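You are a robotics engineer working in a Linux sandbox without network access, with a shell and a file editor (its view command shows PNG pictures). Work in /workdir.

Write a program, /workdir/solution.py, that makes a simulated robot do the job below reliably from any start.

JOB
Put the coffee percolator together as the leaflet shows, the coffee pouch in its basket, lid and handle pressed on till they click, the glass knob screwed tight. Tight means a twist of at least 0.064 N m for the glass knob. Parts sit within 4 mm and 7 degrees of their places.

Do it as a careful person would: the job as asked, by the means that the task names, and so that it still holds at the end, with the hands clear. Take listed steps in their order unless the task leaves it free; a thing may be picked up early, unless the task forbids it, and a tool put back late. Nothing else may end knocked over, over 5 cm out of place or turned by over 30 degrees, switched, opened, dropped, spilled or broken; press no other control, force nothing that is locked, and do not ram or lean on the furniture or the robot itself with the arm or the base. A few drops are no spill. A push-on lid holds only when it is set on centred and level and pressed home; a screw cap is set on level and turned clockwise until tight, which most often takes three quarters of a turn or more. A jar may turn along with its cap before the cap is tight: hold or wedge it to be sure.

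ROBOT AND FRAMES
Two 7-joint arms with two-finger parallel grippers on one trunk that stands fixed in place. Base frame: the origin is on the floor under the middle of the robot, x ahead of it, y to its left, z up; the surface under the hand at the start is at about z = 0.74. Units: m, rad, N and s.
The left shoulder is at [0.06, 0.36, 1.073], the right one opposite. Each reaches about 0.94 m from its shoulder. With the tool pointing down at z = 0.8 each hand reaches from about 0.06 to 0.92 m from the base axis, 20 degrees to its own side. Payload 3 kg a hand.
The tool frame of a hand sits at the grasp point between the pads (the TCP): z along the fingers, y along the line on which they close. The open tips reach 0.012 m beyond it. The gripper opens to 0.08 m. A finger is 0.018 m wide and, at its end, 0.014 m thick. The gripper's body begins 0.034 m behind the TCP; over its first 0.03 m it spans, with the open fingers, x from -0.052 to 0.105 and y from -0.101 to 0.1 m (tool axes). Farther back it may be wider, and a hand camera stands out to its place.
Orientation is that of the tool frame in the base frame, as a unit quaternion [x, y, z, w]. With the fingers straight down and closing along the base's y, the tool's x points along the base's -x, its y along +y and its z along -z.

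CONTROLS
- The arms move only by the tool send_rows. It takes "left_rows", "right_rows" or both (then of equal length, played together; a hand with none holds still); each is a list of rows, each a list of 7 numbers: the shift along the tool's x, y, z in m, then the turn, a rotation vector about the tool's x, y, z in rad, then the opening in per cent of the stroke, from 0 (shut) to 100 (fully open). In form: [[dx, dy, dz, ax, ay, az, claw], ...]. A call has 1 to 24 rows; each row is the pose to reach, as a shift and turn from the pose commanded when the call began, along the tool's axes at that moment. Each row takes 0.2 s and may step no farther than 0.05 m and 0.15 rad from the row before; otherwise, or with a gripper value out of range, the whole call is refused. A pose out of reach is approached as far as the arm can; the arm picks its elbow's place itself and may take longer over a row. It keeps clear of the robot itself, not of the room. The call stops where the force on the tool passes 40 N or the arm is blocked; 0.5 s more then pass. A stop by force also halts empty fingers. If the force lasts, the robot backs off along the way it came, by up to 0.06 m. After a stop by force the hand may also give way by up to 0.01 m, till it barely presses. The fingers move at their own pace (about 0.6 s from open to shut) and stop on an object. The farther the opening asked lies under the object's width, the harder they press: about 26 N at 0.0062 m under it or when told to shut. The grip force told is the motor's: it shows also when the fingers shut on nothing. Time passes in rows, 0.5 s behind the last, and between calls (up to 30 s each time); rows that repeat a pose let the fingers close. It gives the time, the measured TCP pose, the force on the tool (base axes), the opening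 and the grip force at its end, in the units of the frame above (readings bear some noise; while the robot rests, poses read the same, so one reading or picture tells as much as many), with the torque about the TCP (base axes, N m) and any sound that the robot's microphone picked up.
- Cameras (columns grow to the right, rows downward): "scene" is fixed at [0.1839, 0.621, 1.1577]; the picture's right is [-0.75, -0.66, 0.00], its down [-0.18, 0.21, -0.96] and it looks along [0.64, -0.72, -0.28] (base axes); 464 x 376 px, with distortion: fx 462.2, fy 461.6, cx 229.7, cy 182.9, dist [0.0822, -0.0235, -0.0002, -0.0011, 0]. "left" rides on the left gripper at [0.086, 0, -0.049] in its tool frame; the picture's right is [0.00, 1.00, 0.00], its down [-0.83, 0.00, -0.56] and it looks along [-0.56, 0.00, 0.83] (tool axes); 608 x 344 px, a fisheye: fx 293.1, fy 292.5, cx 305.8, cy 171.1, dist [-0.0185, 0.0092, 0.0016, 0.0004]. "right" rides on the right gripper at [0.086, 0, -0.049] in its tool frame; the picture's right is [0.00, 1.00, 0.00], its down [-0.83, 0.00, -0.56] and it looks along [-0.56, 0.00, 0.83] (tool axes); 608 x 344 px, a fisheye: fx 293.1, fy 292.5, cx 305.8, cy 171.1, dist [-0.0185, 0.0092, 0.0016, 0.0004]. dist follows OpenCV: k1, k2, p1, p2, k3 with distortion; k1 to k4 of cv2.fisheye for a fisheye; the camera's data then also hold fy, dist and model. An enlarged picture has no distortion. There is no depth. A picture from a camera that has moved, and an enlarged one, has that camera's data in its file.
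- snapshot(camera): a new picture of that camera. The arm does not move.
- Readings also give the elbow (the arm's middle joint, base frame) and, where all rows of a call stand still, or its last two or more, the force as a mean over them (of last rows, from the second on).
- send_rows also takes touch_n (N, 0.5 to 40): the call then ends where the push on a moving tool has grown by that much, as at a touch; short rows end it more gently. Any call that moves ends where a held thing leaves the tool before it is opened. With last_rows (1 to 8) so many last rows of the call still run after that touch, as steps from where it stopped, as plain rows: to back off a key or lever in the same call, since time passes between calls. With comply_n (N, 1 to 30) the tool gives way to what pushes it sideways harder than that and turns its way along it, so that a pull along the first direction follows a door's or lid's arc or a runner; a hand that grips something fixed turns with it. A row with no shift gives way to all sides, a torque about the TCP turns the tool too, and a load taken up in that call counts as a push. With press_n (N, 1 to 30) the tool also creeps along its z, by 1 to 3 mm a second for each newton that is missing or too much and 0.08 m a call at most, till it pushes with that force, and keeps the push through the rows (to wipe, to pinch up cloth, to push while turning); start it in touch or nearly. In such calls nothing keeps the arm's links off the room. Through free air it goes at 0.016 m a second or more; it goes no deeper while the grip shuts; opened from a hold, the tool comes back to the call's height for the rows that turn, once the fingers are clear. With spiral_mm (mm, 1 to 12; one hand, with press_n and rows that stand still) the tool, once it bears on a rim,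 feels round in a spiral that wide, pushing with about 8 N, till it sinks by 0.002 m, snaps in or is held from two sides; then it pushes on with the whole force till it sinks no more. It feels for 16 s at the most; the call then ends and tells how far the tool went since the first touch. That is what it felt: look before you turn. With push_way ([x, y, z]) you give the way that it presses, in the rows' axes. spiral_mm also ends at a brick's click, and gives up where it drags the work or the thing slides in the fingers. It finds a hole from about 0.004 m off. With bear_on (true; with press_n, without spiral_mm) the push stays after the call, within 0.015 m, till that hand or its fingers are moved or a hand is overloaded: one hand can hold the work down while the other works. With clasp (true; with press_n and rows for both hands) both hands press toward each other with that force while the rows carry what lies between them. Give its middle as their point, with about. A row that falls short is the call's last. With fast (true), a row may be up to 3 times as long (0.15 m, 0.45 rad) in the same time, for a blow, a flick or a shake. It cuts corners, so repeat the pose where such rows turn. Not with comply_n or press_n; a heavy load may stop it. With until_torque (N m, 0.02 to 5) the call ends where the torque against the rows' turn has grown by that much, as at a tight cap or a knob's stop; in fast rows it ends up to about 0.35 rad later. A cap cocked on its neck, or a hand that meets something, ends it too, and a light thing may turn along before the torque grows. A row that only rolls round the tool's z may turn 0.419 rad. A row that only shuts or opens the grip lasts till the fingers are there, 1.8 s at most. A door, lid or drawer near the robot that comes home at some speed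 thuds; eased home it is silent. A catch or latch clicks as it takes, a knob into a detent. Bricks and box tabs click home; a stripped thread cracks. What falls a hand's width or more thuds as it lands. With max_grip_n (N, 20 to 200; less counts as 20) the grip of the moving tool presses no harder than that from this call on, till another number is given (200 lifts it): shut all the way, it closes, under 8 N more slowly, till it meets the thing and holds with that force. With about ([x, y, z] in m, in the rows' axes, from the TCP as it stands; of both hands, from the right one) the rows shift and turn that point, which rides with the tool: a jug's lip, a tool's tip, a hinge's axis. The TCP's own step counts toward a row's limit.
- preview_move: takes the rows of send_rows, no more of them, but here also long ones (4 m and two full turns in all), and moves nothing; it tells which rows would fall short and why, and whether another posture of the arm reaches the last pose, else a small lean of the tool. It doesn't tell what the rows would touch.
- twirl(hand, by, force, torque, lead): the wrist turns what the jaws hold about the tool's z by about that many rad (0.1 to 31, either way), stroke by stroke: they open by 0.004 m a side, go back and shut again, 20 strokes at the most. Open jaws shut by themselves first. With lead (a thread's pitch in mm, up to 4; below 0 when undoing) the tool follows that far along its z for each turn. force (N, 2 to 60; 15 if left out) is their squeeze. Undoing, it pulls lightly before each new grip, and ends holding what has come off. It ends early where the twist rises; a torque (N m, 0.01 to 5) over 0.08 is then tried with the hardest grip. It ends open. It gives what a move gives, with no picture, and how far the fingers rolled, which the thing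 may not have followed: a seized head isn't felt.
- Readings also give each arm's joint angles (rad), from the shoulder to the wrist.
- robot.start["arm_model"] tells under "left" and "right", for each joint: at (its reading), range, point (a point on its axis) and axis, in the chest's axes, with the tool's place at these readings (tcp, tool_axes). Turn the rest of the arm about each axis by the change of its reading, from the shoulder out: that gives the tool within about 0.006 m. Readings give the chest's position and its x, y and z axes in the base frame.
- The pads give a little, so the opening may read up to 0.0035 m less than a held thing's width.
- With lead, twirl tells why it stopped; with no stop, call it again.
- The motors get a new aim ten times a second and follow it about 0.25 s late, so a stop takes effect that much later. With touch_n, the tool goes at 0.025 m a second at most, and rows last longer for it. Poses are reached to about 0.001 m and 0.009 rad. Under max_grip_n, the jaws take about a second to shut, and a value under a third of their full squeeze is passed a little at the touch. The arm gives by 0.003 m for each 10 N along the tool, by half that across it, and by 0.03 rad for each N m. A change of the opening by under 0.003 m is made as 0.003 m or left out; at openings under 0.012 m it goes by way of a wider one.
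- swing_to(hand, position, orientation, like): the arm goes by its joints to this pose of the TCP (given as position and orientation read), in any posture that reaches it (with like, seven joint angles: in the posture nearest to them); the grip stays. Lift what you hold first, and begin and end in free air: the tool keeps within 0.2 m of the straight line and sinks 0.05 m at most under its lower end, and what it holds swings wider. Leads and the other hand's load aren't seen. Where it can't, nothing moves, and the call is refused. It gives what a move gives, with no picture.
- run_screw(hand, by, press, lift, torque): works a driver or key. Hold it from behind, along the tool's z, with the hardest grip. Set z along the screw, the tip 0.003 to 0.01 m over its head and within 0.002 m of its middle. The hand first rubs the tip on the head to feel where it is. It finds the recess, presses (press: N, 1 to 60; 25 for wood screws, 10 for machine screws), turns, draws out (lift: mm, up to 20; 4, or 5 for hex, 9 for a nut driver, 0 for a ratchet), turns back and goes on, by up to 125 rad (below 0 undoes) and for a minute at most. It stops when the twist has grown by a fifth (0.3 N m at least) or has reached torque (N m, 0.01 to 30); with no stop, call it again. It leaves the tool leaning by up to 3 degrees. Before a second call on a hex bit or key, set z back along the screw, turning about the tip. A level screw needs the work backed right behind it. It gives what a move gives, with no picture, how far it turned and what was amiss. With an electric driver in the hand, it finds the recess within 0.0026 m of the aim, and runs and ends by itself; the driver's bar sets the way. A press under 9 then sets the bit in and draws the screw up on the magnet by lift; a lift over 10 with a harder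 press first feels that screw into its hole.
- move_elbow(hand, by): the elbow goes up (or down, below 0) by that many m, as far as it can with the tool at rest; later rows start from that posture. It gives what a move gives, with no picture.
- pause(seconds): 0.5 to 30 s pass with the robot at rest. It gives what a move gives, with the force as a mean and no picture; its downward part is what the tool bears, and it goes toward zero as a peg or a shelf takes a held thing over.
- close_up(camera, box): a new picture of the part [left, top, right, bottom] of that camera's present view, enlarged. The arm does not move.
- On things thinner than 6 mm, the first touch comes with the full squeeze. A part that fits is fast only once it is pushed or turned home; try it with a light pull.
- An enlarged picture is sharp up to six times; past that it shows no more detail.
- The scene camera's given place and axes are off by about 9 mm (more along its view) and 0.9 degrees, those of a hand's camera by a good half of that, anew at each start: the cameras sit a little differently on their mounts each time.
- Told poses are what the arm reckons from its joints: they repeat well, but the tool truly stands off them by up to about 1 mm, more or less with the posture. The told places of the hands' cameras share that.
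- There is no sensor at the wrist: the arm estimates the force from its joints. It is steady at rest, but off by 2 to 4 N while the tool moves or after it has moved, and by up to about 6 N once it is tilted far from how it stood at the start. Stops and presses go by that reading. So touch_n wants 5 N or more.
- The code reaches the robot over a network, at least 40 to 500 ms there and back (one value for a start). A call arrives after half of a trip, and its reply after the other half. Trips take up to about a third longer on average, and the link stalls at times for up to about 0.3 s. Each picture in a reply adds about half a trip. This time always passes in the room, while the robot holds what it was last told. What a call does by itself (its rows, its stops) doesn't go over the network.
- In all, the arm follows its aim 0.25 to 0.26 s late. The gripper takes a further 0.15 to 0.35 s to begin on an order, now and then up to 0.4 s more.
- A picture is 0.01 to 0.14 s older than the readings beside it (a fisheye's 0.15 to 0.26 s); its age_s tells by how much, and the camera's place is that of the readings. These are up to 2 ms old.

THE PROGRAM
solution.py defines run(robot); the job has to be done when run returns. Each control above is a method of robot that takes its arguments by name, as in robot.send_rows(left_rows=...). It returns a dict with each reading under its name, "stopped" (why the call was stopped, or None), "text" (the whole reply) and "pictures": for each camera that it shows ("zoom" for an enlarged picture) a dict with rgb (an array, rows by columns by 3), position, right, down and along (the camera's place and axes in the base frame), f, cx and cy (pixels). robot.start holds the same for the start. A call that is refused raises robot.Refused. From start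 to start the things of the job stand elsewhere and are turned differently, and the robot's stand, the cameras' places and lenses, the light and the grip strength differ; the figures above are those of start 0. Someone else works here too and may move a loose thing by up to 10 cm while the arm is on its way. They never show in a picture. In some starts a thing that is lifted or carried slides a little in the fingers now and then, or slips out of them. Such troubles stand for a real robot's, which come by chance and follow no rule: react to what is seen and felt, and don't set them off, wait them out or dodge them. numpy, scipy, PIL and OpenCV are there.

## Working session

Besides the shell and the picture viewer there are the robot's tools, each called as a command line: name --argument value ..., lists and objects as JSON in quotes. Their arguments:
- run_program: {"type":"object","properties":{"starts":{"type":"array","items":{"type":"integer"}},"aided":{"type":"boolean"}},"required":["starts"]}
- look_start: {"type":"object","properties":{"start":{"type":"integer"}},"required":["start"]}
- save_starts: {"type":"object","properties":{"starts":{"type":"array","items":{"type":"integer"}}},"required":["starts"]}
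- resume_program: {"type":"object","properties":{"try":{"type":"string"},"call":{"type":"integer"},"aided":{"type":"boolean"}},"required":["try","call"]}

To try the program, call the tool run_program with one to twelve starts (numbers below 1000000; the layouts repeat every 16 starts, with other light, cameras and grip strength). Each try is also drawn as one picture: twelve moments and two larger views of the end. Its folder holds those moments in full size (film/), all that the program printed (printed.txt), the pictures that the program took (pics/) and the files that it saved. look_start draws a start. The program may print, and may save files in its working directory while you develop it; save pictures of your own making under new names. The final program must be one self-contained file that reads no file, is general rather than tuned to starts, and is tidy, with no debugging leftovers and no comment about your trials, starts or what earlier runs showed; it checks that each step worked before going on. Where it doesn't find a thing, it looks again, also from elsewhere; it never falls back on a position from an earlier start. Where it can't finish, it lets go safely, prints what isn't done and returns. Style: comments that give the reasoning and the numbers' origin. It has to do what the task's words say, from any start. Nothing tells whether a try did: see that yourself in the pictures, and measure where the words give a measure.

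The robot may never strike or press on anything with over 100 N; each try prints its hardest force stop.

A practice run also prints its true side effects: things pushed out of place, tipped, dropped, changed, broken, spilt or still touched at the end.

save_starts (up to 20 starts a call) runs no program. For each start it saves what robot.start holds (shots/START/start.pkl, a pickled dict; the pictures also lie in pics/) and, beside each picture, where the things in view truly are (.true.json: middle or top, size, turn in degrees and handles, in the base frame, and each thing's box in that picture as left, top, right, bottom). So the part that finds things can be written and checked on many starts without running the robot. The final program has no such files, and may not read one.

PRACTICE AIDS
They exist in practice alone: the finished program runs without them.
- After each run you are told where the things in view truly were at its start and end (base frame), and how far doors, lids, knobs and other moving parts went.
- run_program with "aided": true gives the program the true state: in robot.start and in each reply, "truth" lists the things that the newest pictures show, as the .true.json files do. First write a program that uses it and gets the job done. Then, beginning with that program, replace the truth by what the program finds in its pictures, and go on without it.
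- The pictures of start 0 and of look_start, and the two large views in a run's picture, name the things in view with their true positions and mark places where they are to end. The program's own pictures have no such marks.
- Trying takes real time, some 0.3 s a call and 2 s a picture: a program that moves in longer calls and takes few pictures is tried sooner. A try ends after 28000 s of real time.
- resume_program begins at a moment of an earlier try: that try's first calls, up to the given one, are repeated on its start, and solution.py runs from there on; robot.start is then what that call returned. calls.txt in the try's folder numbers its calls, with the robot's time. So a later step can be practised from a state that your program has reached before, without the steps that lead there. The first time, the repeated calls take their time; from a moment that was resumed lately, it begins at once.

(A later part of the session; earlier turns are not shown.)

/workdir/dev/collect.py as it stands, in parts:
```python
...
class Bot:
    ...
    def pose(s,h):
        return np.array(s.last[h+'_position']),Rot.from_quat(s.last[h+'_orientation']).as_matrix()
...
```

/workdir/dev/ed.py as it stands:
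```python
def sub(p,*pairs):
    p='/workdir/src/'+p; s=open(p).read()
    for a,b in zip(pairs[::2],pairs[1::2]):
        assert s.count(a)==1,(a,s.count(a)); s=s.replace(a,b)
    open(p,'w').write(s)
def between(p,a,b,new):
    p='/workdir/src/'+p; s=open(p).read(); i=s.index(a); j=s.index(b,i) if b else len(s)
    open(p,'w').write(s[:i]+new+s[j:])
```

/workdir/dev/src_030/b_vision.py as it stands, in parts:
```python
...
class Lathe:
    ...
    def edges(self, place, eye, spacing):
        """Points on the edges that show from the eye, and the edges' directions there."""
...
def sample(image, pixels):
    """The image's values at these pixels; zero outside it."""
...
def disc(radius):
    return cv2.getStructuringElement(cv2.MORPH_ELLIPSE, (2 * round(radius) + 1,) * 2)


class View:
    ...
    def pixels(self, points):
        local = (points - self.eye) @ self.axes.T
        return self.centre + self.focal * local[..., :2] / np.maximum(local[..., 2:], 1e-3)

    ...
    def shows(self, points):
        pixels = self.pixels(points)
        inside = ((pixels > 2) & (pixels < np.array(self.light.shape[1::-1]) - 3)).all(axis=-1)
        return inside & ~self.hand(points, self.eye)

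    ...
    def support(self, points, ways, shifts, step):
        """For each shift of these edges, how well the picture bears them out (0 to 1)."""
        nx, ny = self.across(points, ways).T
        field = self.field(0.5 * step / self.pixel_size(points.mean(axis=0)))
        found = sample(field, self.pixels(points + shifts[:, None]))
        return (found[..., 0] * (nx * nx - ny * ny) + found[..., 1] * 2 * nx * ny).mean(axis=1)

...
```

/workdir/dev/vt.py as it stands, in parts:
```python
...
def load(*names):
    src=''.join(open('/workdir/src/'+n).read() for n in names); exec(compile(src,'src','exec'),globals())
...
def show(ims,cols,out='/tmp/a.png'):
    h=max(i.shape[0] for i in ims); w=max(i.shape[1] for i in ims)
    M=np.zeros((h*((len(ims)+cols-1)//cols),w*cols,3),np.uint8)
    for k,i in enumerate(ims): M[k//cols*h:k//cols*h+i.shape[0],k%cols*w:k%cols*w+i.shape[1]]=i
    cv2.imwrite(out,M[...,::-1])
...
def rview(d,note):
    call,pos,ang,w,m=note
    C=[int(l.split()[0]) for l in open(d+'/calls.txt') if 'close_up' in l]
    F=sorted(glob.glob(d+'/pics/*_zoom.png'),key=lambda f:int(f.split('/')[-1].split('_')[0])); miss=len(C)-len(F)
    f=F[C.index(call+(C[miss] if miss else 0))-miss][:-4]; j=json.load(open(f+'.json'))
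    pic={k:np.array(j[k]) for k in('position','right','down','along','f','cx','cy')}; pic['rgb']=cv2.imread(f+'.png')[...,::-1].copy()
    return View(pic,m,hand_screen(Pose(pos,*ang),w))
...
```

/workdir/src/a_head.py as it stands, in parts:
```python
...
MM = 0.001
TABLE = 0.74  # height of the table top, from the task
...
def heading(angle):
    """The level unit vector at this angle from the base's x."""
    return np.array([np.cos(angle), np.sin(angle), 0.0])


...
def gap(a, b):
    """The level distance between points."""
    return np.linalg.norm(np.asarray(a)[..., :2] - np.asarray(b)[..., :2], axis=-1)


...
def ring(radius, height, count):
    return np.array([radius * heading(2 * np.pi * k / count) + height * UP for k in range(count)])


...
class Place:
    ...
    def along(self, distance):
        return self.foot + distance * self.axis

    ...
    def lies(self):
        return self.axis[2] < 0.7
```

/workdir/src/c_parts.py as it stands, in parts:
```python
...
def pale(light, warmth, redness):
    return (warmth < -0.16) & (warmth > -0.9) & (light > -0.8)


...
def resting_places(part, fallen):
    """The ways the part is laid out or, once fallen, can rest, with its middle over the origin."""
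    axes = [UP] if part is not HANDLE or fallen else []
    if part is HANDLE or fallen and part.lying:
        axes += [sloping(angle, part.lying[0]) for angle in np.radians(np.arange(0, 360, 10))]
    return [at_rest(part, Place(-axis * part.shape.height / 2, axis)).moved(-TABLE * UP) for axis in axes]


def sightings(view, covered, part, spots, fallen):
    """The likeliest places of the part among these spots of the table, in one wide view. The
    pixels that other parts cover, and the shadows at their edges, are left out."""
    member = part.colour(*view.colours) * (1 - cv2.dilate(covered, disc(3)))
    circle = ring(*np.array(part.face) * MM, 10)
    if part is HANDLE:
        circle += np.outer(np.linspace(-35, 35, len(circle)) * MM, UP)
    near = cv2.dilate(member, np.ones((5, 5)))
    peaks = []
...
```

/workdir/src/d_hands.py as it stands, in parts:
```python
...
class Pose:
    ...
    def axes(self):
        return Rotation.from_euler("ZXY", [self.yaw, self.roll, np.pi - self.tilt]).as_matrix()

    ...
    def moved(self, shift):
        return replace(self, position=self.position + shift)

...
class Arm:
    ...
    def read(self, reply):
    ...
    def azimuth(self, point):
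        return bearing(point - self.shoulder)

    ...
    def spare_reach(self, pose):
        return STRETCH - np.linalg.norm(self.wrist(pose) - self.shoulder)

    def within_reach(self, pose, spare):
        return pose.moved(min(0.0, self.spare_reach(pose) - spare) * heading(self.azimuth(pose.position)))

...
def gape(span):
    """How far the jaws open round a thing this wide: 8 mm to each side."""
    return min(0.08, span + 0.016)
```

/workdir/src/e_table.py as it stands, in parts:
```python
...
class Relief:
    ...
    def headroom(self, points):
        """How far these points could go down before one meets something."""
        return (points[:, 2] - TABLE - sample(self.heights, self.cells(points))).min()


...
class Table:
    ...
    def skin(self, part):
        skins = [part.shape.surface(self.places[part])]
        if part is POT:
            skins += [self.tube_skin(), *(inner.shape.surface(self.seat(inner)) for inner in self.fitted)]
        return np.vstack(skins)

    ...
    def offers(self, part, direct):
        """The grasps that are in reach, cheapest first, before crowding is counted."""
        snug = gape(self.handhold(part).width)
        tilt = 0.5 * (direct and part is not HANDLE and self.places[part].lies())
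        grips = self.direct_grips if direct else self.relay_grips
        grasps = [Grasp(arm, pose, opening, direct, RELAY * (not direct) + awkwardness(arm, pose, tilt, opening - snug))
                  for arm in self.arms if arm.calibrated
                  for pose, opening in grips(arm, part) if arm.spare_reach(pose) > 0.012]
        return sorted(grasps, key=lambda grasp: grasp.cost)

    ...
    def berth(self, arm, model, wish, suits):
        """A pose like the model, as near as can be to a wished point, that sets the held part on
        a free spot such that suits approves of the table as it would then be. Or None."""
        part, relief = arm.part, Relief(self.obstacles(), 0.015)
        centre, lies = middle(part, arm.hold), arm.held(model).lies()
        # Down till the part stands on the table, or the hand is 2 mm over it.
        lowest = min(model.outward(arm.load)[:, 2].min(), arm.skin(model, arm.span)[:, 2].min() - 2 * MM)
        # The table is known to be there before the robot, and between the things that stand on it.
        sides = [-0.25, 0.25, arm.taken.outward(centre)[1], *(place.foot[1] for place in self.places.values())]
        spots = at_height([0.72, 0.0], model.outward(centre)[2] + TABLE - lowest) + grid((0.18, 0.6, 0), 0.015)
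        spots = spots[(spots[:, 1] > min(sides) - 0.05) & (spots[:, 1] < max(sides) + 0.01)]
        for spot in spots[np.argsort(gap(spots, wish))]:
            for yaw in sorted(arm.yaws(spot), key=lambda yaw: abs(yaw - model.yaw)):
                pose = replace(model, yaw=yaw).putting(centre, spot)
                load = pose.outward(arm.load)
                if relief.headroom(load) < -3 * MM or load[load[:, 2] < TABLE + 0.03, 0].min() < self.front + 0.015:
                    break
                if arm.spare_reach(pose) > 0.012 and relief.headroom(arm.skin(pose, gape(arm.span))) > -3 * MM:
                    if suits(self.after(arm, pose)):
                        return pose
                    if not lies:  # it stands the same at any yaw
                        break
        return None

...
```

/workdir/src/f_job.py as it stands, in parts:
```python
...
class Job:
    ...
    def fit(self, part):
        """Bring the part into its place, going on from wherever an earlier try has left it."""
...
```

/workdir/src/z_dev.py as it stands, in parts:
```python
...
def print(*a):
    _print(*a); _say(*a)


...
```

```bash
cd /workdir && cat src/z_dev.py; cat dev/svtest.py; cat dev/mkres.py; cat /tmp/lay.py /tmp/s4.py; cat rep.sh
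```

```text
# ======================================================================== development hooks
import time as _time, traceback as _tb, sys as _sys, pickle as _pickle
np.set_printoptions(precision=4, suppress=True, linewidth=170)
_S = dict(truth={}, calls=0, clock=0.0, n=0, last=None, log=[], surveys=[])
_NAMES = {id(p.shape): p for p in (POT, *STEPS)}


class _Proxy:
    def __init__(self, robot):
        self._r, self.start, self.Refused = robot, robot.start, robot.Refused
        self._take(robot.start)

    def _take(self, r):
        for t in r.get('truth') or []:
            _S['truth'][t['name']] = t
        _S['clock'] = r.get('clock', _S['clock'])

    def __getattr__(self, name):
        def call(**kw):
            _S['calls'] += 1
            r = getattr(self._r, name)(**kw)
            self._take(r)
            heard = [l for l in r['text'].split('\n') if l.startswith('heard')]
            opts = {k: v for k, v in kw.items() if not k.endswith('rows')}
            if name == 'send_rows' and (heard or r['stopped'] or opts):
                h = 'left' if 'left_rows' in kw else 'right'
                _say('  send', h[0], opts, np.array(r[h + '_position']), 'F', r[h + '_force'], 'w', r[h + '_width'], *heard, (r['stopped'] or '')[:60])
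            elif name == 'swing_to':
                _say('  swing', kw['hand'], _S.get('joints', {}).get(kw['hand']), r['stopped'] or '')
            elif heard:
                _say('  ', name, *heard)
            _S['joints'] = {h: r.get(h + '_joint angles') for h in ('left', 'right')}
            return r
        return call


def _say(*a):
    _print('[%d %.0fs]' % (_S['calls'], _S['clock']), *a, file=_OUT, flush=True)


_print, _OUT = print, open('dev.txt', 'w')


def print(*a):
    _print(*a); _say(*a)


def _true(part):
    for n, t in _S['truth'].items():
        if n.endswith(part.name) and 'burner' not in n:
            return t


_locate = locate


def locate(views, shape, place, spans, lean=0.0, screens=()):
    r = _locate(views, shape, place, spans, lean, screens)
    who = _sys._getframe(1).f_code.co_name
    if who == 'calibrate':
        return r
    if who == '<genexpr>':
        who = _sys._getframe(2).f_code.co_name
    part = _NAMES.get(id(shape)); name = part.name if part else 'pin'; t = part and _true(part); err = ''
    if t:
        c = np.array(t['centre']) + (0.002 * heading(np.radians(t['yaw'])) if part is POT else 0)
        err = 'err %s tilt %s' % (np.round((middle(part, r) - c) / MM, 1), t['tilt'])
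        a = [a for a in _S['job'].arms if a.part is part]
        if a and who == 'measure_load':
            err += ' TRUE-vs-grip(tool) %s' % np.round((a[0].pose.inward(c) - middle(part, a[0].hold)) / MM, 1)
    _say('  see', who, name, 'm%.2f' % r.match, 'at', r.foot, 'moved', np.round((r.foot - place.foot) / MM, 1), 'lean %.1f' % np.degrees(np.arccos(min(1, r.axis @ place.axis))), err)
    v = views[0]; im = v.picture['rgb'].copy()
    P, W = visible_edges(v, shape, r, 7 * v.pixel_size(r.foot), screens)
    if len(P):
        f, n, s = v.nearest_edges(P, W, max(1.8, shape.rough / v.pixel_size(r.foot)))
        for u, ss in zip(v.pixels(P), s):
            cv2.circle(im, tuple(np.round(u * 16).astype(int).tolist()), 14, (0, 255, 0) if ss > .25 else (255, 0, 0), -1, cv2.LINE_AA, 4)
    cv2.putText(im, '%d %s %s %.2f' % (_S['calls'], who, name, r.match), (4, 22), 0, 0.7, (255, 255, 0), 2)
    _S['n'] += 1
    cv2.imwrite('see_%03d_%03d_%s_%s.jpg' % (_S['calls'], _S['n'], who, name), im[..., ::-1])
    _S['log'].append(dict(call=_S['calls'], who=who, name=name, place=(place.foot, place.axis), found=(r.foot, r.axis, r.match), truth=t,
                          arms={a.name: (a.pose.position, a.pose.angles(), a.width, a.mount, a.part and a.part.name, a.hold and (a.hold.foot, a.hold.axis)) for a in _S['job'].arms},
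                          arm=_S.get('arm'), pot=_S['job'].table.places[POT].foot if POT in _S['job'].table.places else None, yaw=_S['job'].table.yaw))
    return r


def _wrap(cls, name, before=None, after=None):
    f = getattr(cls, name)

    def g(self, *a, **k):
        if before: before(self, *a, **k)
        r = f(self, *a, **k)
        if after: after(self, r, *a, **k)
        return r
    setattr(cls, name, g)


def _desc(g):
    return 'None' if g is None else '%s%s tilt%.0f roll%.0f yaw%.0f cost%.1f' % (g.arm.name, '' if g.direct else '*', *np.degrees([g.pose.tilt, g.pose.roll, g.pose.yaw]), g.cost)


_wrap(Arm, 'zoom', before=lambda s, *a: _S.update(arm=s.name))
def _surveyed(s, r, views):
    bad = ['WRONG %s true %s' % (p.name, _true(p)['centre']) for p in (POT, *STEPS) if p not in s.fitted and _true(p)
           and (p not in s.places or gap(middle(p, s.places[p]), _true(p)['centre']) > 0.02)]
    _say('survey', len(views), *bad, 'front %.3f yaw %.0f' % (s.front, np.degrees(s.yaw)), *['%s %.2f (%.3f,%.3f)%s' % (p.name[:3], q.match, *middle(p, q)[:2], ' LIES' * bool(q.lies() and p is not HANDLE)) for p, q in s.places.items()])
    _S['surveys'].append(dict(call=_S['calls'], fitted=[p.name for p in s.fitted], truth=dict(_S['truth']), views=[v.note for v in views]))


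_wrap(Table, 'survey', after=_surveyed)
_wrap(Arm, 'zoom', after=lambda s, v, *a: setattr(v, 'note', (_S['calls'], s.pose.position, s.pose.angles(), s.width, s.mount)))
_wrap(Job, 'calibrate', after=lambda s, r, arm: _say('calibrated', arm.name, np.round(arm.mount * 1e3, 1), s.table.places[POT].foot, 'miss %.2f' % (_S['miss'] * 1e3)))
_wrap(Job, 'pick', after=lambda s, r, part, *a, **k: _say('picked', part.name, _desc(r), 'hold', np.round(r.arm.hold.foot * 1e3, 1)))
_wrap(Job, 'set_down', after=lambda s, r, arm, *a: _say('set down at', arm.pose.position))
_wrap(Job, 'fit', before=lambda s, part: _say('=== FIT', part.name))
_wrap(Job, 'lower', after=lambda s, r, arm, seat, entry, end, *a: _say('lowered: left %.1f (entry %.1f end %.1f)' % (r * 1e3, entry * 1e3, end * 1e3), 'xy off', np.round((arm.held().foot - seat)[:2] * 1e3, 2), 'hold', np.round(arm.hold.foot * 1e3, 1), np.round(arm.hold.axis, 3)))
_wrap(Job, 'is_seated', after=lambda s, r, arm, part: _say('seated', part.name, r, _true(part) and {k: _true(part)[k] for k in ('centre', 'tilt', 'foot_top_z')}))
_wrap(Arm, 'settle', before=lambda s, *a: _S.update(c0=_S['calls']), after=lambda s, r, goal, *a: _say('  settled in', _S['calls'] - _S['c0'], np.round((s.pose.position - goal.position) * 1e3, 2), np.round((s.pose.angles() - goal.angles()) * 1e3, 1)))
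_calibrate, _pot_yaw = calibrate, pot_yaw


def calibrate(*a):
    r = _calibrate(*a); _S['miss'] = r[2]
    return r


def pot_yaw(*a):
    r = _pot_yaw(*a); t = _true(POT)
    _say('  pot yaw %.0f' % np.degrees(r), t and t['yaw'])
    return r


def run(robot):
    t0 = _time.time()
    try:
        _S['job'] = Job(_Proxy(robot))
        _S['job'].run()
    except Exception:
        print(_tb.format_exc()[-1500:])
    _pickle.dump(_S['log'], open('log.pkl', 'wb')); _pickle.dump(_S['surveys'], open('surveys.pkl', 'wb'))
    _say('FINAL', *['%s %s t%s' % (p.name, _true(p)['centre'], _true(p)['tilt']) for p in (POT, *STEPS) if _true(p)])
    _say('END real %.0fs cpu %.0fs' % (_time.time() - t0, _time.process_time()))
"""svtest.py pattern k n [max views]: run the survey on the saved view sets and compare with the truth"""
exec(open('/workdir/dev/vt.py').read())
k,n=int(sys.argv[2]),int(sys.argv[3]); most=int(sys.argv[4]) if len(sys.argv)>4 else 4
J=[(d,s) for pat in sys.argv[1].split(',') for d in sorted(glob.glob('/workdir/runs/'+pat)) for s in pickle.load(open(d+'/surveys.pkl','rb')) if len(s['views'])<=most]
for d,s in J[k::n]:
    t0=time.time(); tb=rtable(d.split('/')[-1],s['call']); out=[]
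    for p in (POT,*STEPS):
        t=[t for nm,t in s['truth'].items() if nm.endswith(p.name) and 'burner' not in nm]
        if p in tb.fitted or not t: continue
        if p not in tb.places: out.append(p.name+' MISSING'); continue
        q=tb.places[p]; e=gap(middle(p,q),t[0]['centre'])*1e3
        out.append('%s %.2f%s%s'%(p.name[:3],q.match,'L'*bool(q.lies() and p is not HANDLE),' !!!(%.3f,%.3f)'%tuple(middle(p,q)[:2]) if e>18 else ''))
    print(d.split('/')[-1].replace('start',''),s['call'],'%.0fs'%(time.time()-t0),' | '.join(out),flush=True)
"""mkres.py RUN CALL [snippet.py]: dev build that takes up a run's state at CALL, then runs the snippet (default: go on)"""
import sys,re,glob,subprocess,pickle
run,call=sys.argv[1],int(sys.argv[2]); snip=open(sys.argv[3]).read() if len(sys.argv)>3 else 'go_on()'
d=glob.glob('/workdir/runs/'+run)[0]; mounts={}; fitted=[]; survey=None
for l in open(d+'/dev.txt'):
    m=re.match(r'\[(\d+) ',l)
    if not m or int(m.group(1))>call: continue
    m=re.search(r'calibrated (\w+) \[([^\]]*)\]',l)
    if m: mounts[m.group(1)]=[float(x)/1e3 for x in m.group(2).split()]
    m=re.search(r'seated (\w+) True',l)
    if m and m.group(1) not in fitted: fitted.append(m.group(1))
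E=([e for e in pickle.load(open(d+"/log.pkl","rb")) if e["call"]<=call and e["pot"] is not None] or pickle.load(open(d+"/log.pkl","rb"))[:1])[-1]
subprocess.run(['/workdir/build.sh','dev'])
open('/workdir/solution.py','a').write(f'''

def run(robot):
    t0 = _time.time()
    p = _Proxy(robot)
    p.start = dict(p.pause(seconds=0.5)); p.start['pictures'] = {{h: p.snapshot(camera=h)['pictures'][h] for h in ('left', 'right')}}
    job = _S['job'] = Job(p); table = job.table; P = {{q.name: q for q in (POT, *STEPS)}}
    for arm in job.arms:
        arm.mount, arm.calibrated, arm.opening = np.array({mounts}[arm.name]), True, arm.width
        arm.pose = replace(arm.pose, yaw=arm.yaws(arm.pose.position).mean()); arm.read(p.start)
    table.fitted = [P[n] for n in {fitted}]
    table.places[POT], table.yaw, table.front = Place(np.array({E['pot'].tolist()}), UP), {float(E['yaw'])}, 0.53
    def go_on(count=9):
        for part in [q for q in STEPS if q not in table.fitted][:count]:
            if not job.step(part): print('FAILED', part.name); break
        job.withdraw()
    try:
        exec({snip!r}, {{**globals(), **locals()}})
    except Exception:
        print(chr(10).join(l[:200] for l in _tb.format_exc().split(chr(10))[-12:]))
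    _pickle.dump(_S['log'], open('log.pkl', 'wb')); _pickle.dump(_S['surveys'], open('surveys.pkl', 'wb'))
    _say('FINAL', *['%s %s t%s' % (p.name, _true(p)['centre'], _true(p)['tilt']) for p in (POT, *STEPS) if _true(p)])
''')
print(mounts.keys(),fitted)
def lay(part,spin,where,tilt=-1.0):
    job.search(part)
    arm=job.fetch(part)
    yaw=arm.azimuth(where)-arm.side*(np.pi-spin)
    model=Pose(at_height(where,1.0),yaw,tilt)
    low=min(model.outward(arm.load)[:,2].min(), arm.skin(model,arm.span)[:,2].min()-.003)
    pose=model.moved((TABLE+.002-low)*UP)
    job.go(arm,pose); arm.follow([pose],.005); arm.release(); arm.rise(.06); p.pause(seconds=2); p.snapshot(camera='scene'); p.snapshot(camera=arm.name)
    print('LAID',part.name,_true(part))
def lay(part,spin,where,tilt=-1.0):
    job.search(part)
    arm=job.fetch(part)
    yaw=arm.azimuth(where)-arm.side*(np.pi-spin)
    model=Pose(at_height(where,1.0),yaw,tilt)
    low=min(model.outward(arm.load)[:,2].min(), arm.skin(model,arm.span)[:,2].min()-.003)
    pose=model.moved((TABLE+.002-low)*UP)
    job.go(arm,pose); arm.follow([pose],.005); arm.release(); arm.rise(.06); p.pause(seconds=2); p.snapshot(camera='scene'); p.snapshot(camera=arm.name)
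    print('LAID',part.name,_true(part))
lay(STEM,0.3,np.array([.66,.14,0]),-1.3); go_on(1)
lay(SPRING,0.8,np.array([.72,.12,0])); go_on(1)
go_on(4)
lay(KNOB,.5,np.array([.74,-.3,0]),-1.3); go_on(2)
#!/bin/bash
# rep.sh RUN [regex]: the main lines of each start of a run
for d in /workdir/runs/$1_*; do echo "##### $d"; grep -E "${2:-Trouble|Traceback|Error|Mishap|seated .* False|doesn|END|thud|TRUE|lowered|set down}" $d/dev.txt | cut -c1-${3:-200}; done
```

```bash
cd /workdir && cat dev/vt.py dev/ed.py; cat /tmp/before.txt | tail -12 | cut -c1-220; ls runs | tail -8
```

```text
import sys,pickle,glob,time,re
import numpy as np,cv2
np.set_printoptions(precision=4,suppress=True,linewidth=170)
def load(*names):
    src=''.join(open('/workdir/src/'+n).read() for n in names); exec(compile(src,'src','exec'),globals())
import os
load(*sorted(f for f in os.listdir('/workdir/src') if re.match(r'[a-y]_.*\.py$',f)))
def draw(view,items,size=608,tag=''):
    k=size/view.picture['rgb'].shape[1]
    im=cv2.resize(view.picture['rgb'],None,fx=k,fy=k,interpolation=cv2.INTER_CUBIC if k>1 else cv2.INTER_AREA)
    for shape,place,*scr in items:
        P,W=visible_edges(view,shape,place,7*view.pixel_size(place.foot)/k,scr[0] if scr else ())
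        if not len(P): continue
        f,n,s=view.nearest_edges(P,W,1.8)
        for u,ss in zip(view.pixels(P),s):
            cv2.circle(im,tuple(np.round(((u+.5)*k-.5)*16).astype(int).tolist()),10,(0,255,0) if ss>.25 else (255,0,0),-1,cv2.LINE_AA,4)
    cv2.putText(im,tag,(4,16),0,0.5,(255,255,0)); return im
def show(ims,cols,out='/tmp/a.png'):
    h=max(i.shape[0] for i in ims); w=max(i.shape[1] for i in ims)
    M=np.zeros((h*((len(ims)+cols-1)//cols),w*cols,3),np.uint8)
    for k,i in enumerate(ims): M[k//cols*h:k//cols*h+i.shape[0],k%cols*w:k%cols*w+i.shape[1]]=i
    cv2.imwrite(out,M[...,::-1])
def truth(e,k):
    return [t for t in e['r']['truth'] if t['name'].endswith(k) and 'burner' not in t['name']][0]
def log(run): return pickle.load(open(glob.glob('/workdir/runs/'+run)[0]+'/log.pkl','rb'))
class FakeRobot:
    start=pickle.load(open('/workdir/shots/0/start.pkl','rb'))
def mkview(e,mount=np.zeros(6)):
    a=Arm(FakeRobot,e['cam']); a.read(e['r']); return View(e['pic'],mount,hand_screen(a.pose,a.width))
def layout(s):
    import json
    T={}
    for f in glob.glob(f'/workdir/shots/{s%16}/pics/*.true.json'):
        for t in json.load(open(f))['things']: T[t['name']]=t
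    return T
def tplace(part,T):
    t=[t for n,t in T.items() if n.endswith(part.name) and 'burner' not in n][0]; c=np.array(t['centre']); a=np.radians(t['yaw'])
    if part is HANDLE: return Place(c+heading(a)*.0455,-heading(a))
    if part is POT: return Place(at_height(c+.002*heading(a),TABLE),UP,a)
    return Place(at_height(c,TABLE),UP)
import json
def entries(pat):
    for d in sorted(glob.glob('/workdir/runs/'+pat)):
        if not os.path.exists(d+'/log.pkl'): continue
        for e in pickle.load(open(d+'/log.pkl','rb')): e['dir']=d; yield e
def eview(e):
    k=sum(1 for l in open(e['dir']+'/calls.txt') if 'close_up' in l and int(l.split()[0])<=e['call'])
    f=sorted(glob.glob(e['dir']+'/pics/*_zoom.png'),key=lambda f:int(f.split('/')[-1].split('_')[0]))[k-1][:-4]; j=json.load(open(f+'.json'))
    pic={k:np.array(j[k]) for k in('position','right','down','along','f','cx','cy')}; pic['rgb']=cv2.imread(f+'.png')[...,::-1].copy()
    p,a,w,m,_,_=e['arms'][e['arm']]; return View(pic,m,hand_screen(Pose(p,*a),w))
def epose(e):
    p,a,*_=e['arms'][e['arm']]; return Pose(p,*a)
PARTS={p.name:p for p in (POT,*STEPS)}
def wides(d):
    """all survey views of a run folder: (call, View)"""
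    d=glob.glob('/workdir/runs/'+d)[0]; txt=open(d+('/dev.txt' if os.path.exists(d+'/dev.txt') else '/printed.txt')).read(); M={}
    for m in re.finditer(r'\[(\d+) \d+s\] calibrated (\w+) \[([^\]]*)\]',txt): M[m.group(2)]=(int(m.group(1)),np.array(m.group(3).split(),float)/1e3)
    calls=[int(l.split()[0]) for l in open(d+'/calls.txt') if 'close_up' in l]
    F=sorted(glob.glob(d+'/pics/*_zoom.png'),key=lambda f:int(f.split('/')[-1].split('_')[0])); out=[]
    for c,f in zip(calls,F):
        j=json.load(open(f[:-4]+'.json'))
        if j['position'][2]<1.10 or abs(j['right'][1])<.99 or j['f']>600: continue
        pic={k:np.array(j[k]) for k in('position','right','down','along','f','cx','cy')}; pic['rgb']=cv2.imread(f)[...,::-1].copy()
        R=np.array([pic[k] for k in('right','down','along')]).T@CAMERA_AXES; y,r,p=Rotation.from_matrix(R).as_euler('ZXY')
        pose=Pose(pic['position']-R@CAMERA,y,wrap(np.pi-p),r); h='left' if pic['position'][1]>-.06 else 'right'
        out.append((c,View(pic,M[h][1] if h in M and c>M[h][0] else np.zeros(6),hand_screen(pose,.03))))
    return out
def dsurvey(tb): return ' | '.join('%s %.2f (%.3f,%.3f)%s'%(p.name,q.match,*middle(p,q)[:2],' lies %.0f %.0f'%(np.degrees(bearing(q.axis)),np.degrees(np.arcsin(q.axis[2]))) if q.lies() else '') for p,q in tb.places.items())
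def rview(d,note):
    call,pos,ang,w,m=note
    C=[int(l.split()[0]) for l in open(d+'/calls.txt') if 'close_up' in l]
    F=sorted(glob.glob(d+'/pics/*_zoom.png'),key=lambda f:int(f.split('/')[-1].split('_')[0])); miss=len(C)-len(F)
    f=F[C.index(call+(C[miss] if miss else 0))-miss][:-4]; j=json.load(open(f+'.json'))
    pic={k:np.array(j[k]) for k in('position','right','down','along','f','cx','cy')}; pic['rgb']=cv2.imread(f+'.png')[...,::-1].copy()
    return View(pic,m,hand_screen(Pose(pos,*ang),w))
def rtable(run,call):
    """the table as surveyed at that call"""
    d=glob.glob('/workdir/runs/'+run)[0]; S=[s for s in pickle.load(open(d+'/surveys.pkl','rb')) if s['call']<=call][-1]
    arms=[Arm(FakeRobot,h) for h in('left','right')]
    for a in arms: a.calibrated=True
    tb=Table(arms); tb.fitted=[PARTS[n] for n in S['fitted']]; tb.views=[rview(d,n) for n in S['views']]; tb.truth=S['truth']; tb.survey(tb.views); return tb
def gdesc(g): return 'None' if g is None else '%s%s %s tilt%.0f roll%.0f yaw%.0f open%.0f cost%.1f'%(g.arm.name,'' if g.direct else '*',g.pose.position,*np.degrees([g.pose.tilt,g.pose.roll,g.pose.yaw]),g.opening*1e3,g.cost)

def eview(e):
    p,a,w,m,_,_=e['arms'][e['arm']]; return rview(e['dir'],(e['call'],p,a,w,m))
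def sub(p,*pairs):
    p='/workdir/src/'+p; s=open(p).read()
    for a,b in zip(pairs[::2],pairs[1::2]):
        assert s.count(a)==1,(a,s.count(a)); s=s.replace(a,b)
    open(p,'w').write(s)
def between(p,a,b,new):
    p='/workdir/src/'+p; s=open(p).read(); i=s.index(a); j=s.index(b,i) if b else len(s)
    open(p,'w').write(s[:i]+new+s[j:])
030_47 17 5s pot 1.00 | ste 1.12 | spr 0.92 | bas 0.93 | pou 0.72 | pla 1.33 | lid 1.41 | kno 1.42 | han 1.02
030_47 411 3s pot 0.74 | han 1.12
030_47 59 5s pot 0.79 | ste 1.08 | spr 0.78 | bas 0.95 | pou 0.73 | pla 1.31 | lid 0.55 | kno 1.42 | han 1.00
034_34 122 8s pot 1.03 | stem MISSING | spr 1.19 | bas 1.05 | pou 0.81 | pla 1.30 | lid 1.46 | kno 1.24 | han 1.36
034_34 190 8s pot 1.03 | ste 0.34L !!!(0.922,-0.194) | spr 1.09 | bas 1.05 | pou 0.84 | pla 1.31 | lid 1.46 | kno 1.25 | han 1.35
034_34 20 5s pot 1.02 | ste 1.03 | spr 1.20 | bas 1.03 | pou 0.85 | pla 1.30 | lid 1.45 | kno 1.26 | han 1.36
034_34 261 8s pot 1.01 | stem MISSING | spr 1.15 | bas 1.01 | pou 0.90 | pla 1.29 | lid 1.45 | kno 1.24 | han 1.35
034_34 371 8s pot 1.03 | ste 0.35L !!!(0.918,-0.188) | spr 1.16 | bas 1.02 | pou 0.85 | pla 1.29 | lid 1.44 | kno 1.28 | han 1.35
034_34 482 5s pot 1.01 | spr 1.07 | bas 1.04 | pou 0.88 | pla 1.28 | lid 1.45 | kno 1.25 | han 1.36
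034_34 540 6s pot 1.00 | spr 0.92L | bas 1.05 | pou 0.84 | pla 1.29 | lid 1.45 | kno 1.25 | han 1.36
034_34 59 8s pot 1.05 | stem MISSING | spr 1.03 | bas 1.04 | pou 0.83 | pla 1.28 | lid 1.42 | kno 1.35 | han 1.32
034_34 596 6s pot 1.03 | spr 0.77L | bas 1.07 | pou 0.80 | pla 1.27 | lid 1.42 | kno 1.35 | han 1.25
030_start41
030_start43
030_start45
030_start47
031_start32
032_start32
033_start34
034_start34
```

```bash
cd /workdir && cat dev/plansim.py; cat /tmp/ps.sh
```

```text
"""plansim.py first last [mode]: the planner with perfect sight and moves. mode: plain | worker | slip | random"""
exec(open('/workdir/dev/vt.py').read())
WALLS=pickle.load(open('/workdir/dev/walls.pkl','rb'))
def leaflet(x,y): return np.array([x+.06,y,.99])+grid((.06,.17,0),.006)
def free(world,part,place,margin=.008):
    sk=part.shape.surface(place) if part is not POT else None
    w=copy(world); w.places={**world.places,part:place}; sk=w.skin(part)
    low=sk[sk[:,2]<TABLE+.01]
    return low[:,0].min()>.535 and -.58<place.foot[1]<.37 and Relief(world.without(part).obstacles(),margin).headroom(sk)>-.001
def inreach(part,place,arms,r=.86): return min(gap(middle(part,place),a.shoulder) for a in arms)<r
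class SimArm(Arm):
    def follow(s,goals,step=0):
        for g in goals: assert s.spare_reach(g)>0, ('reach',g)
        s.pose=goals[-1]
    def settle(s,g,t): s.pose=g
    def feel(s,z,**k): s.pose=replace(s.pose,position=at_height(s.pose.position,z))
    def set_jaws(s,o,**k): s.opening=o; s.width=o
    def grip(s,part,place,skin,span): s.opening=0; s.note_grip(part,place,skin,span); del s.job.world.places[part]
    def release(s):
        w=s.job.world.after(s,s.pose); s.job.world.places,s.job.world.yaw=w.places,w.yaw; s.job.out.append('->%s(%.2f,%.2f)'%(s.part.name[:3],*middle(s.part,w.places[s.part])[:2])); Arm.release(s)
    def rest(s): pass
class Sim(Job):
    def __init__(s,seed,mode):
        s.robot=type('R',(),dict(Refused=KeyboardInterrupt)); s.rng=rng=np.random.default_rng(seed); s.out=[]; s.picks=0
        s.arms=s.left,s.right=[SimArm(FakeRobot,h) for h in('left','right')]
        for a in s.arms: a.job=s
        s.table=Table(s.arms); s.world=w=Table(s.arms); w.front=.53; w.fitted=s.table.fitted
        T=layout(seed); w.walls=WALLS.get(seed%16,leaflet(.95,0))
        if mode=='random':
            w.walls=leaflet(rng.uniform(.9,.97),rng.uniform(-.1,.1))
            Y=dict(pot=(-.36,.05),stem=(-.22,.22),spring=(-.17,.28),basket=(0,.31),pouch=(-.02,.34),plate=(-.45,-.07),lid=(-.47,-.25),knob=(-.53,-.1),handle=(-.55,-.03))
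            for p in (POT,*STEPS):
                while 1:
                    c=np.array([rng.uniform(.66,.79) if p is POT else rng.uniform(.57,.9),rng.uniform(*Y[p.name]),0]); w.yaw=rng.uniform(-3,3) if p is POT else w.yaw
                    q=resting_places(p,False); q=q[rng.integers(len(q))].moved(c+TABLE*UP)
                    if free(w,p,q,.03) and inreach(p,q,s.arms,.8 if p is POT else .86): w.places[p]=q; break
        else:
            for p in (POT,*STEPS): w.places[p]=at_rest(p,tplace(p,T))
            w.yaw=tplace(POT,T).match
        allp=(POT,*STEPS)
        s.moves={allp[k] for k in rng.integers(9,size=2)} if mode in('worker','random') else set()
        s.slips={STEPS[k] for k in rng.integers(8,size=2)} if mode in('slip','random') else set()
        s.potmove=STEPS[rng.integers(8)] if mode in ('worker','random') and rng.random()<.3 else None
    def worker(s,part):
        for _ in range(200):
            q=s.world.places[part].moved(s.rng.uniform(.06,.1)*heading(s.rng.uniform(0,7)))
            if free(s.world,part,q) and inreach(part,q,s.arms):
                s.world.places[part]=q; s.out.append('MOVED %s(%.2f,%.2f)'%(part.name[:3],*middle(part,q)[:2])); raise Mishap('moved')
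    def search(s,part):
        s.table.places,s.table.yaw,s.table.walls,s.table.front=dict(s.world.places),s.world.yaw,s.world.walls,.53; return True
    def calibrate(s,arm):
        if POT in s.moves: s.moves.discard(POT); s.worker(POT)
        g=gap(arm.shoulder,s.world.places[POT].foot)
        if g>.87: raise Mishap('calib')
        if g>.8: s.out.append('FARCAL%.2f'%g)
        arm.calibrated=True
    def find(s,arm,part):
        if part in s.moves: s.moves.discard(part); s.worker(part)
        s.table.places[part]=s.world.places[part]; return s.table.places[part]
    def pick(s,part,**k):
        g=Job.pick(s,part,**k); s.picks+=1; s.out.append('%s:%s%s%.0f'%(part.name[:3],g.arm.name[0],'' if g.direct else '*',g.cost)); return g
    def thread(s,arm):
        part=arm.part
        assert arm.works_at(s.world.places[POT]) or part is HANDLE, 'no work'
        if part in s.slips:
            s.slips.discard(part)
            for _ in range(500):
                a=s.rng.random(); c=at_height(a*arm.taken.position+(1-a)*s.world.places[POT].foot,TABLE)+s.rng.normal(0,.025,3)*[1,1,0]
                q=resting_places(part,True); q=q[0 if s.rng.random()<.3 else s.rng.integers(len(q))].moved(c)
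                if free(s.world,part,q,.001) and inreach(part,q,s.arms,.88): break
            s.world.places[part]=q; arm.part=None; s.out.append('SLIP %s(%.2f,%.2f)%s'%(part.name[:3],*middle(part,q)[:2],'L%.0f'%np.degrees(bearing(q.axis)) if q.lies() else '')); raise Mishap('slip')
        arm.part=None
    put_lid=put_knob=put_handle=thread
    def screw(s,arm):
        if s.world.room()<.115: s.out.append('SWEPT')
        s.world.yaw=s.table.yaw=HANDLE_YAW
    def is_seated(s,arm,part): return True
    def fit(s,part):
        if part is s.potmove: s.potmove=None; s.worker(POT)
        Job.fit(s,part)
if __name__=='__main__':
    import builtins
    for seed in range(int(sys.argv[1]),int(sys.argv[2])):
        j=Sim(seed,sys.argv[3] if len(sys.argv)>3 else 'plain'); t0=time.time(); msgs=[]
        print=lambda t: msgs.append(t)
        try: j.run()
        except Exception as e:
            import traceback; msgs.append('CRASH '+traceback.format_exc()[-400:])
        tr=[m for m in msgs[:-1] if m not in('Trouble: moved.','Trouble: slip.')]
        builtins.print(seed,'OK' if 'put together' in msgs[-1] else 'FAIL '+msgs[-1],j.picks,'%.0fs'%(time.time()-t0),*j.out[:45],*sorted(set(tr)),flush=True)
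for f in /tmp/p0.txt /tmp/p1.txt; do echo "== $(wc -l < $f) runs, $(grep -c ' OK ' $f) ok; mean picks $(awk '/ OK /{s+=$3;n++}END{print s/n}' $f)"; grep -E "FAIL|Trouble|SWEPT" $f | cut -c1-620; sort -k4,4nr $f | head -2 | cut -c1-500; done
```

```bash
cd /workdir && cat > /tmp/v1.py <<'E'
exec(open('/workdir/dev/vt.py').read())
ims=[]
for call in (59,190):
    d=glob.glob('/workdir/runs/034_start34')[0]
    S=[s for s in pickle.load(open(d+'/surveys.pkl','rb')) if s['call']<=call][-1]
    print([ (t['centre'],t['tilt'],t['yaw']) for n,t in S['truth'].items() if 'stem' in n])
    V=[rview(d,n) for n in S['views']][:2]
    for v in V:
        im=v.picture['rgb'].copy(); m=pale(*v.colours)
        ims+= [im[::1,::1], (im*0.4+np.dstack([m*150,m*150,m*0])).astype(np.uint8)]
show([cv2.resize(i,(400,400)) for i in ims],4)
E
python3 /tmp/v1.py
```

```text
[([0.701, 0.136, 0.755], 99, 86.0)]
[([0.701, 0.136, 0.755], 99, 86.0)]
```

View /tmp/a.png

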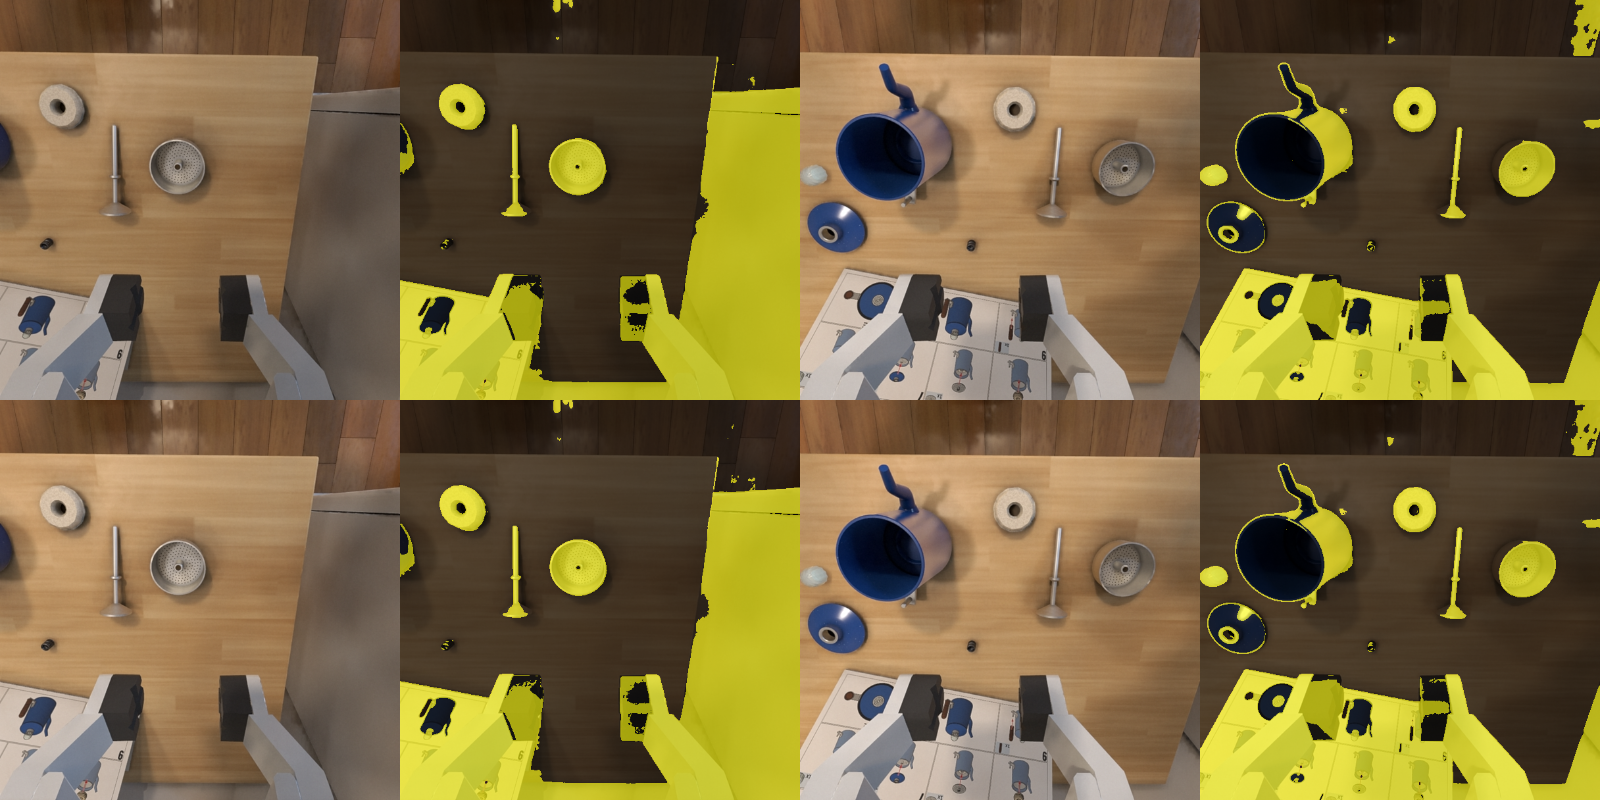

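```bash
cd /workdir && cat > /tmp/e1.py <<'E'
exec(open('/workdir/dev/ed.py').read())
between('c_parts.py','def sightings(',None,'''def face(part, place):
    """Points that have the part's colour: on its face or, if it lies, along its axis."""
    if place.lies():
        return np.linspace(place.along(0.1 * part.shape.height), place.along(0.9 * part.shape.height), 10)
    return place.foot + ring(*np.array(part.face) * MM, 10)


def sightings(view, covered, part, spots, fallen):
    """The likeliest places of the part among these spots of the table, in one wide view. The
    pixels that other parts cover, and the shadows at their edges, are left out."""
    member = part.colour(*view.colours) * (1 - cv2.dilate(covered, disc(3)))
    near = cv2.dilate(member, np.ones((5, 5)))
    peaks = []
    for rest in resting_places(part, fallen):
        marks = face(part, rest)
        likely = spots[sample(near, view.pixels(spots + marks[4])) > 0.5]
        likely = likely[view.shows(likely + marks[4])]
        share = sample(member, view.pixels(likely[:, None] + marks)).mean(axis=1)
        likely, share = likely[share > 0.55], share[share > 0.55]
        # Within a tile of 5 cm the same edges show, so they are worked out once for it.
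        tiles = np.floor(likely[:, :2] / 0.05) @ [1000, 1]
        for tile in np.unique(tiles):
            inside = tiles == tile
            centre = likely[inside].mean(axis=0)
            points, ways = part.shape.edges(rest.moved(centre), view.eye, (part.shape.radius + part.shape.height) / 14)
            scores = share[inside] * view.support(points, ways, likely[inside] - centre, 3 * MM)
            peaks.append((scores.max(), rest.moved(likely[inside][scores.argmax()])))
    found = []
    for _, place in sorted(peaks, key=lambda peak: -peak[0]):
        if len(found) < 5 and all(gap(place.foot, other.foot) > 0.015 for other in found):
            lean = 0.15 * place.lies()
            reach = 3 * MM + lean * part.shape.height / 2
            place = fit([view], part.shape, place, (5 * MM, 5 * MM, 4 * MM), lean, reach=reach)
            coloured = sample(member, view.pixels(face(part, place))).mean()
            shown = view.shows(part.shape.edges(place, view.eye, 3 * MM)[0]).mean()
            found.append(replace(place, match=place.match * coloured * shown))
    return found
''')
sub('e_table.py','''                if relief.headroom(load) < -3 * MM or load[load[:, 2] < TABLE + 0.03, 0].min() < self.front + 0.015:
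                    break
                if arm.spare_reach(pose) > 0.012 and relief.headroom(arm.skin(pose, gape(arm.span))) > -3 * MM:
''','''                base = load[load[:, 2] < load[:, 2].min() + 0.03]
                if relief.headroom(load) < -3 * MM or base[:, 0].min() < self.front + 0.015:
                    break
                if arm.reaches(pose) and relief.headroom(arm.skin(pose, gape(arm.span))) > -3 * MM:
''','''grips(arm, part) if arm.spare_reach(pose) > 0.012]''','''grips(arm, part) if arm.reaches(pose)]''')
sub('d_hands.py','''    def within_reach(self''','''    def reaches(self, pose):
        """Whether it can take this pose near the table. The wrist doesn't bend far enough for
        a hand that points away from the shoulder by over 43 degrees."""
        outward = pose.axes[:, 2] @ heading(self.azimuth(pose.position))
        return self.spare_reach(pose) > 0.012 and outward < np.sin(np.radians(43))

    def within_reach(self''')
E
python3 /tmp/e1.py; (python3 dev/svtest.py '030*,034*' 0 2 > /tmp/s0.txt 2>&1 & python3 dev/svtest.py '030*,034*' 1 2 > /tmp/s1.txt 2>&1; wait); cat /tmp/s0.txt /tmp/s1.txt | sort > /tmp/after.txt; wc -l /tmp/after.txt /tmp/before.txt; grep -E '!!!|MISS|Error' /tmp/after.txt; grep ^034 /tmp/after.txt; grep -n "fell short" -B12 runs/034_start34/dev.txt | cut -c1-200 | head -60
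```

```text
  52 /tmp/after.txt
  52 /tmp/before.txt
 104 total
030_47 59 6s pot 0.80 | ste 1.04 | spr 0.78 | bas 0.94 | pou 0.73 | pla 1.31 | lid MISSING | kno 1.42 | han 1.06
034_34 122 7s pot 1.03 | ste 0.90L | spr 1.19 | bas 1.05 | pou 0.67 | pla 1.30 | lid 1.40 | kno 1.24 | han 1.36
034_34 190 7s pot 1.03 | ste 0.87L | spr 1.09 | bas 1.05 | pou 0.82 | pla 1.31 | lid 1.40 | kno 1.25 | han 1.33
034_34 20 5s pot 1.02 | ste 1.03 | spr 1.20 | bas 1.03 | pou 0.85 | pla 1.30 | lid 1.39 | kno 1.26 | han 1.36
034_34 261 8s pot 1.01 | ste 0.89L | spr 1.15 | bas 1.01 | pou 0.90 | pla 1.29 | lid 1.40 | kno 1.24 | han 1.29
034_34 371 8s pot 1.03 | ste 1.02L | spr 1.16 | bas 1.02 | pou 0.85 | pla 1.29 | lid 1.40 | kno 1.28 | han 1.30
034_34 482 5s pot 1.01 | spr 1.07 | bas 1.04 | pou 0.88 | pla 1.28 | lid 1.39 | kno 1.25 | han 1.36
034_34 540 6s pot 1.00 | spr 0.96L | bas 1.05 | pou 0.79 | pla 1.29 | lid 1.39 | kno 1.25 | han 1.36
034_34 59 7s pot 1.05 | ste 0.90L | spr 1.03 | bas 1.04 | pou 0.83 | pla 1.28 | lid 1.41 | kno 1.35 | han 1.17
034_34 596 6s pot 1.03 | spr 0.86L | bas 1.07 | pou 0.80 | pla 1.27 | lid 1.42 | kno 1.35 | han 1.04
259-[557 1698s]   see find spring m0.55 at [0.7155 0.1324 0.7482] moved [0.2 4.6 0.7] lean 9.0 err [0.3 4.9 0.5] tilt 90
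260-[557 1698s]   see find spring m0.95 at [0.7176 0.1326 0.7478] moved [0.5 0.8 0.3] lean 9.1 err [1.1 0.8 0.5] tilt 90
261-[557 1698s]   see find spring m0.70 at [0.7185 0.1337 0.7475] moved [ 1.8 -2.5 -0.1] lean 8.9 err [2.2 0.  0.5] tilt 90
262-[557 1698s]   see find spring m0.41 at [0.721  0.1427 0.7485] moved [6.8 2.9 1. ] lean 6.5 err [7.5 4.3 0.5] tilt 90
263-[557 1698s]   see find spring m0.56 at [0.7109 0.1419 0.7482] moved [0.7 0.2 0.7] lean 7.5 err [2.3 1.4 0.5] tilt 90
264-[557 1698s]   see find spring m0.46 at [0.7042 0.1384 0.7471] moved [-1.6 -2.8 -0.4] lean 3.0 err [-1.  -1.6  0.5] tilt 90
265-[557 1698s]   see find spring m0.53 at [0.7005 0.1419 0.7469] moved [-1.7  3.1 -0.7] lean 8.9 err [-0.3  5.4  0.5] tilt 90
266-[557 1698s]   see find spring m0.95 at [0.7    0.1329 0.7472] moved [-0.4 -1.8 -0.3] lean 9.1 err [0.5 0.8 0.5] tilt 90
267-[558 1703s]   settled in 1 [-0.42  0.18  0.51] [ 0.4  1.4 -7.1]
268-[559 1706s]   send l {'touch_n': 8} [0.7119 0.133  0.7564] F [-1.4, 0.0, 0.8] w 0.0323 
269-[560 1708s]   send l {'max_grip_n': 200} [0.7119 0.133  0.7565] F [-1.2, -0.3, 0.5] w 0.0141 
270-[560 1708s] picked spring left tilt18 roll0 yaw-188 cost5.1 hold [-8.5  0.4 12.2]
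271:[570 1723s] Trouble: the left arm fell short.
```

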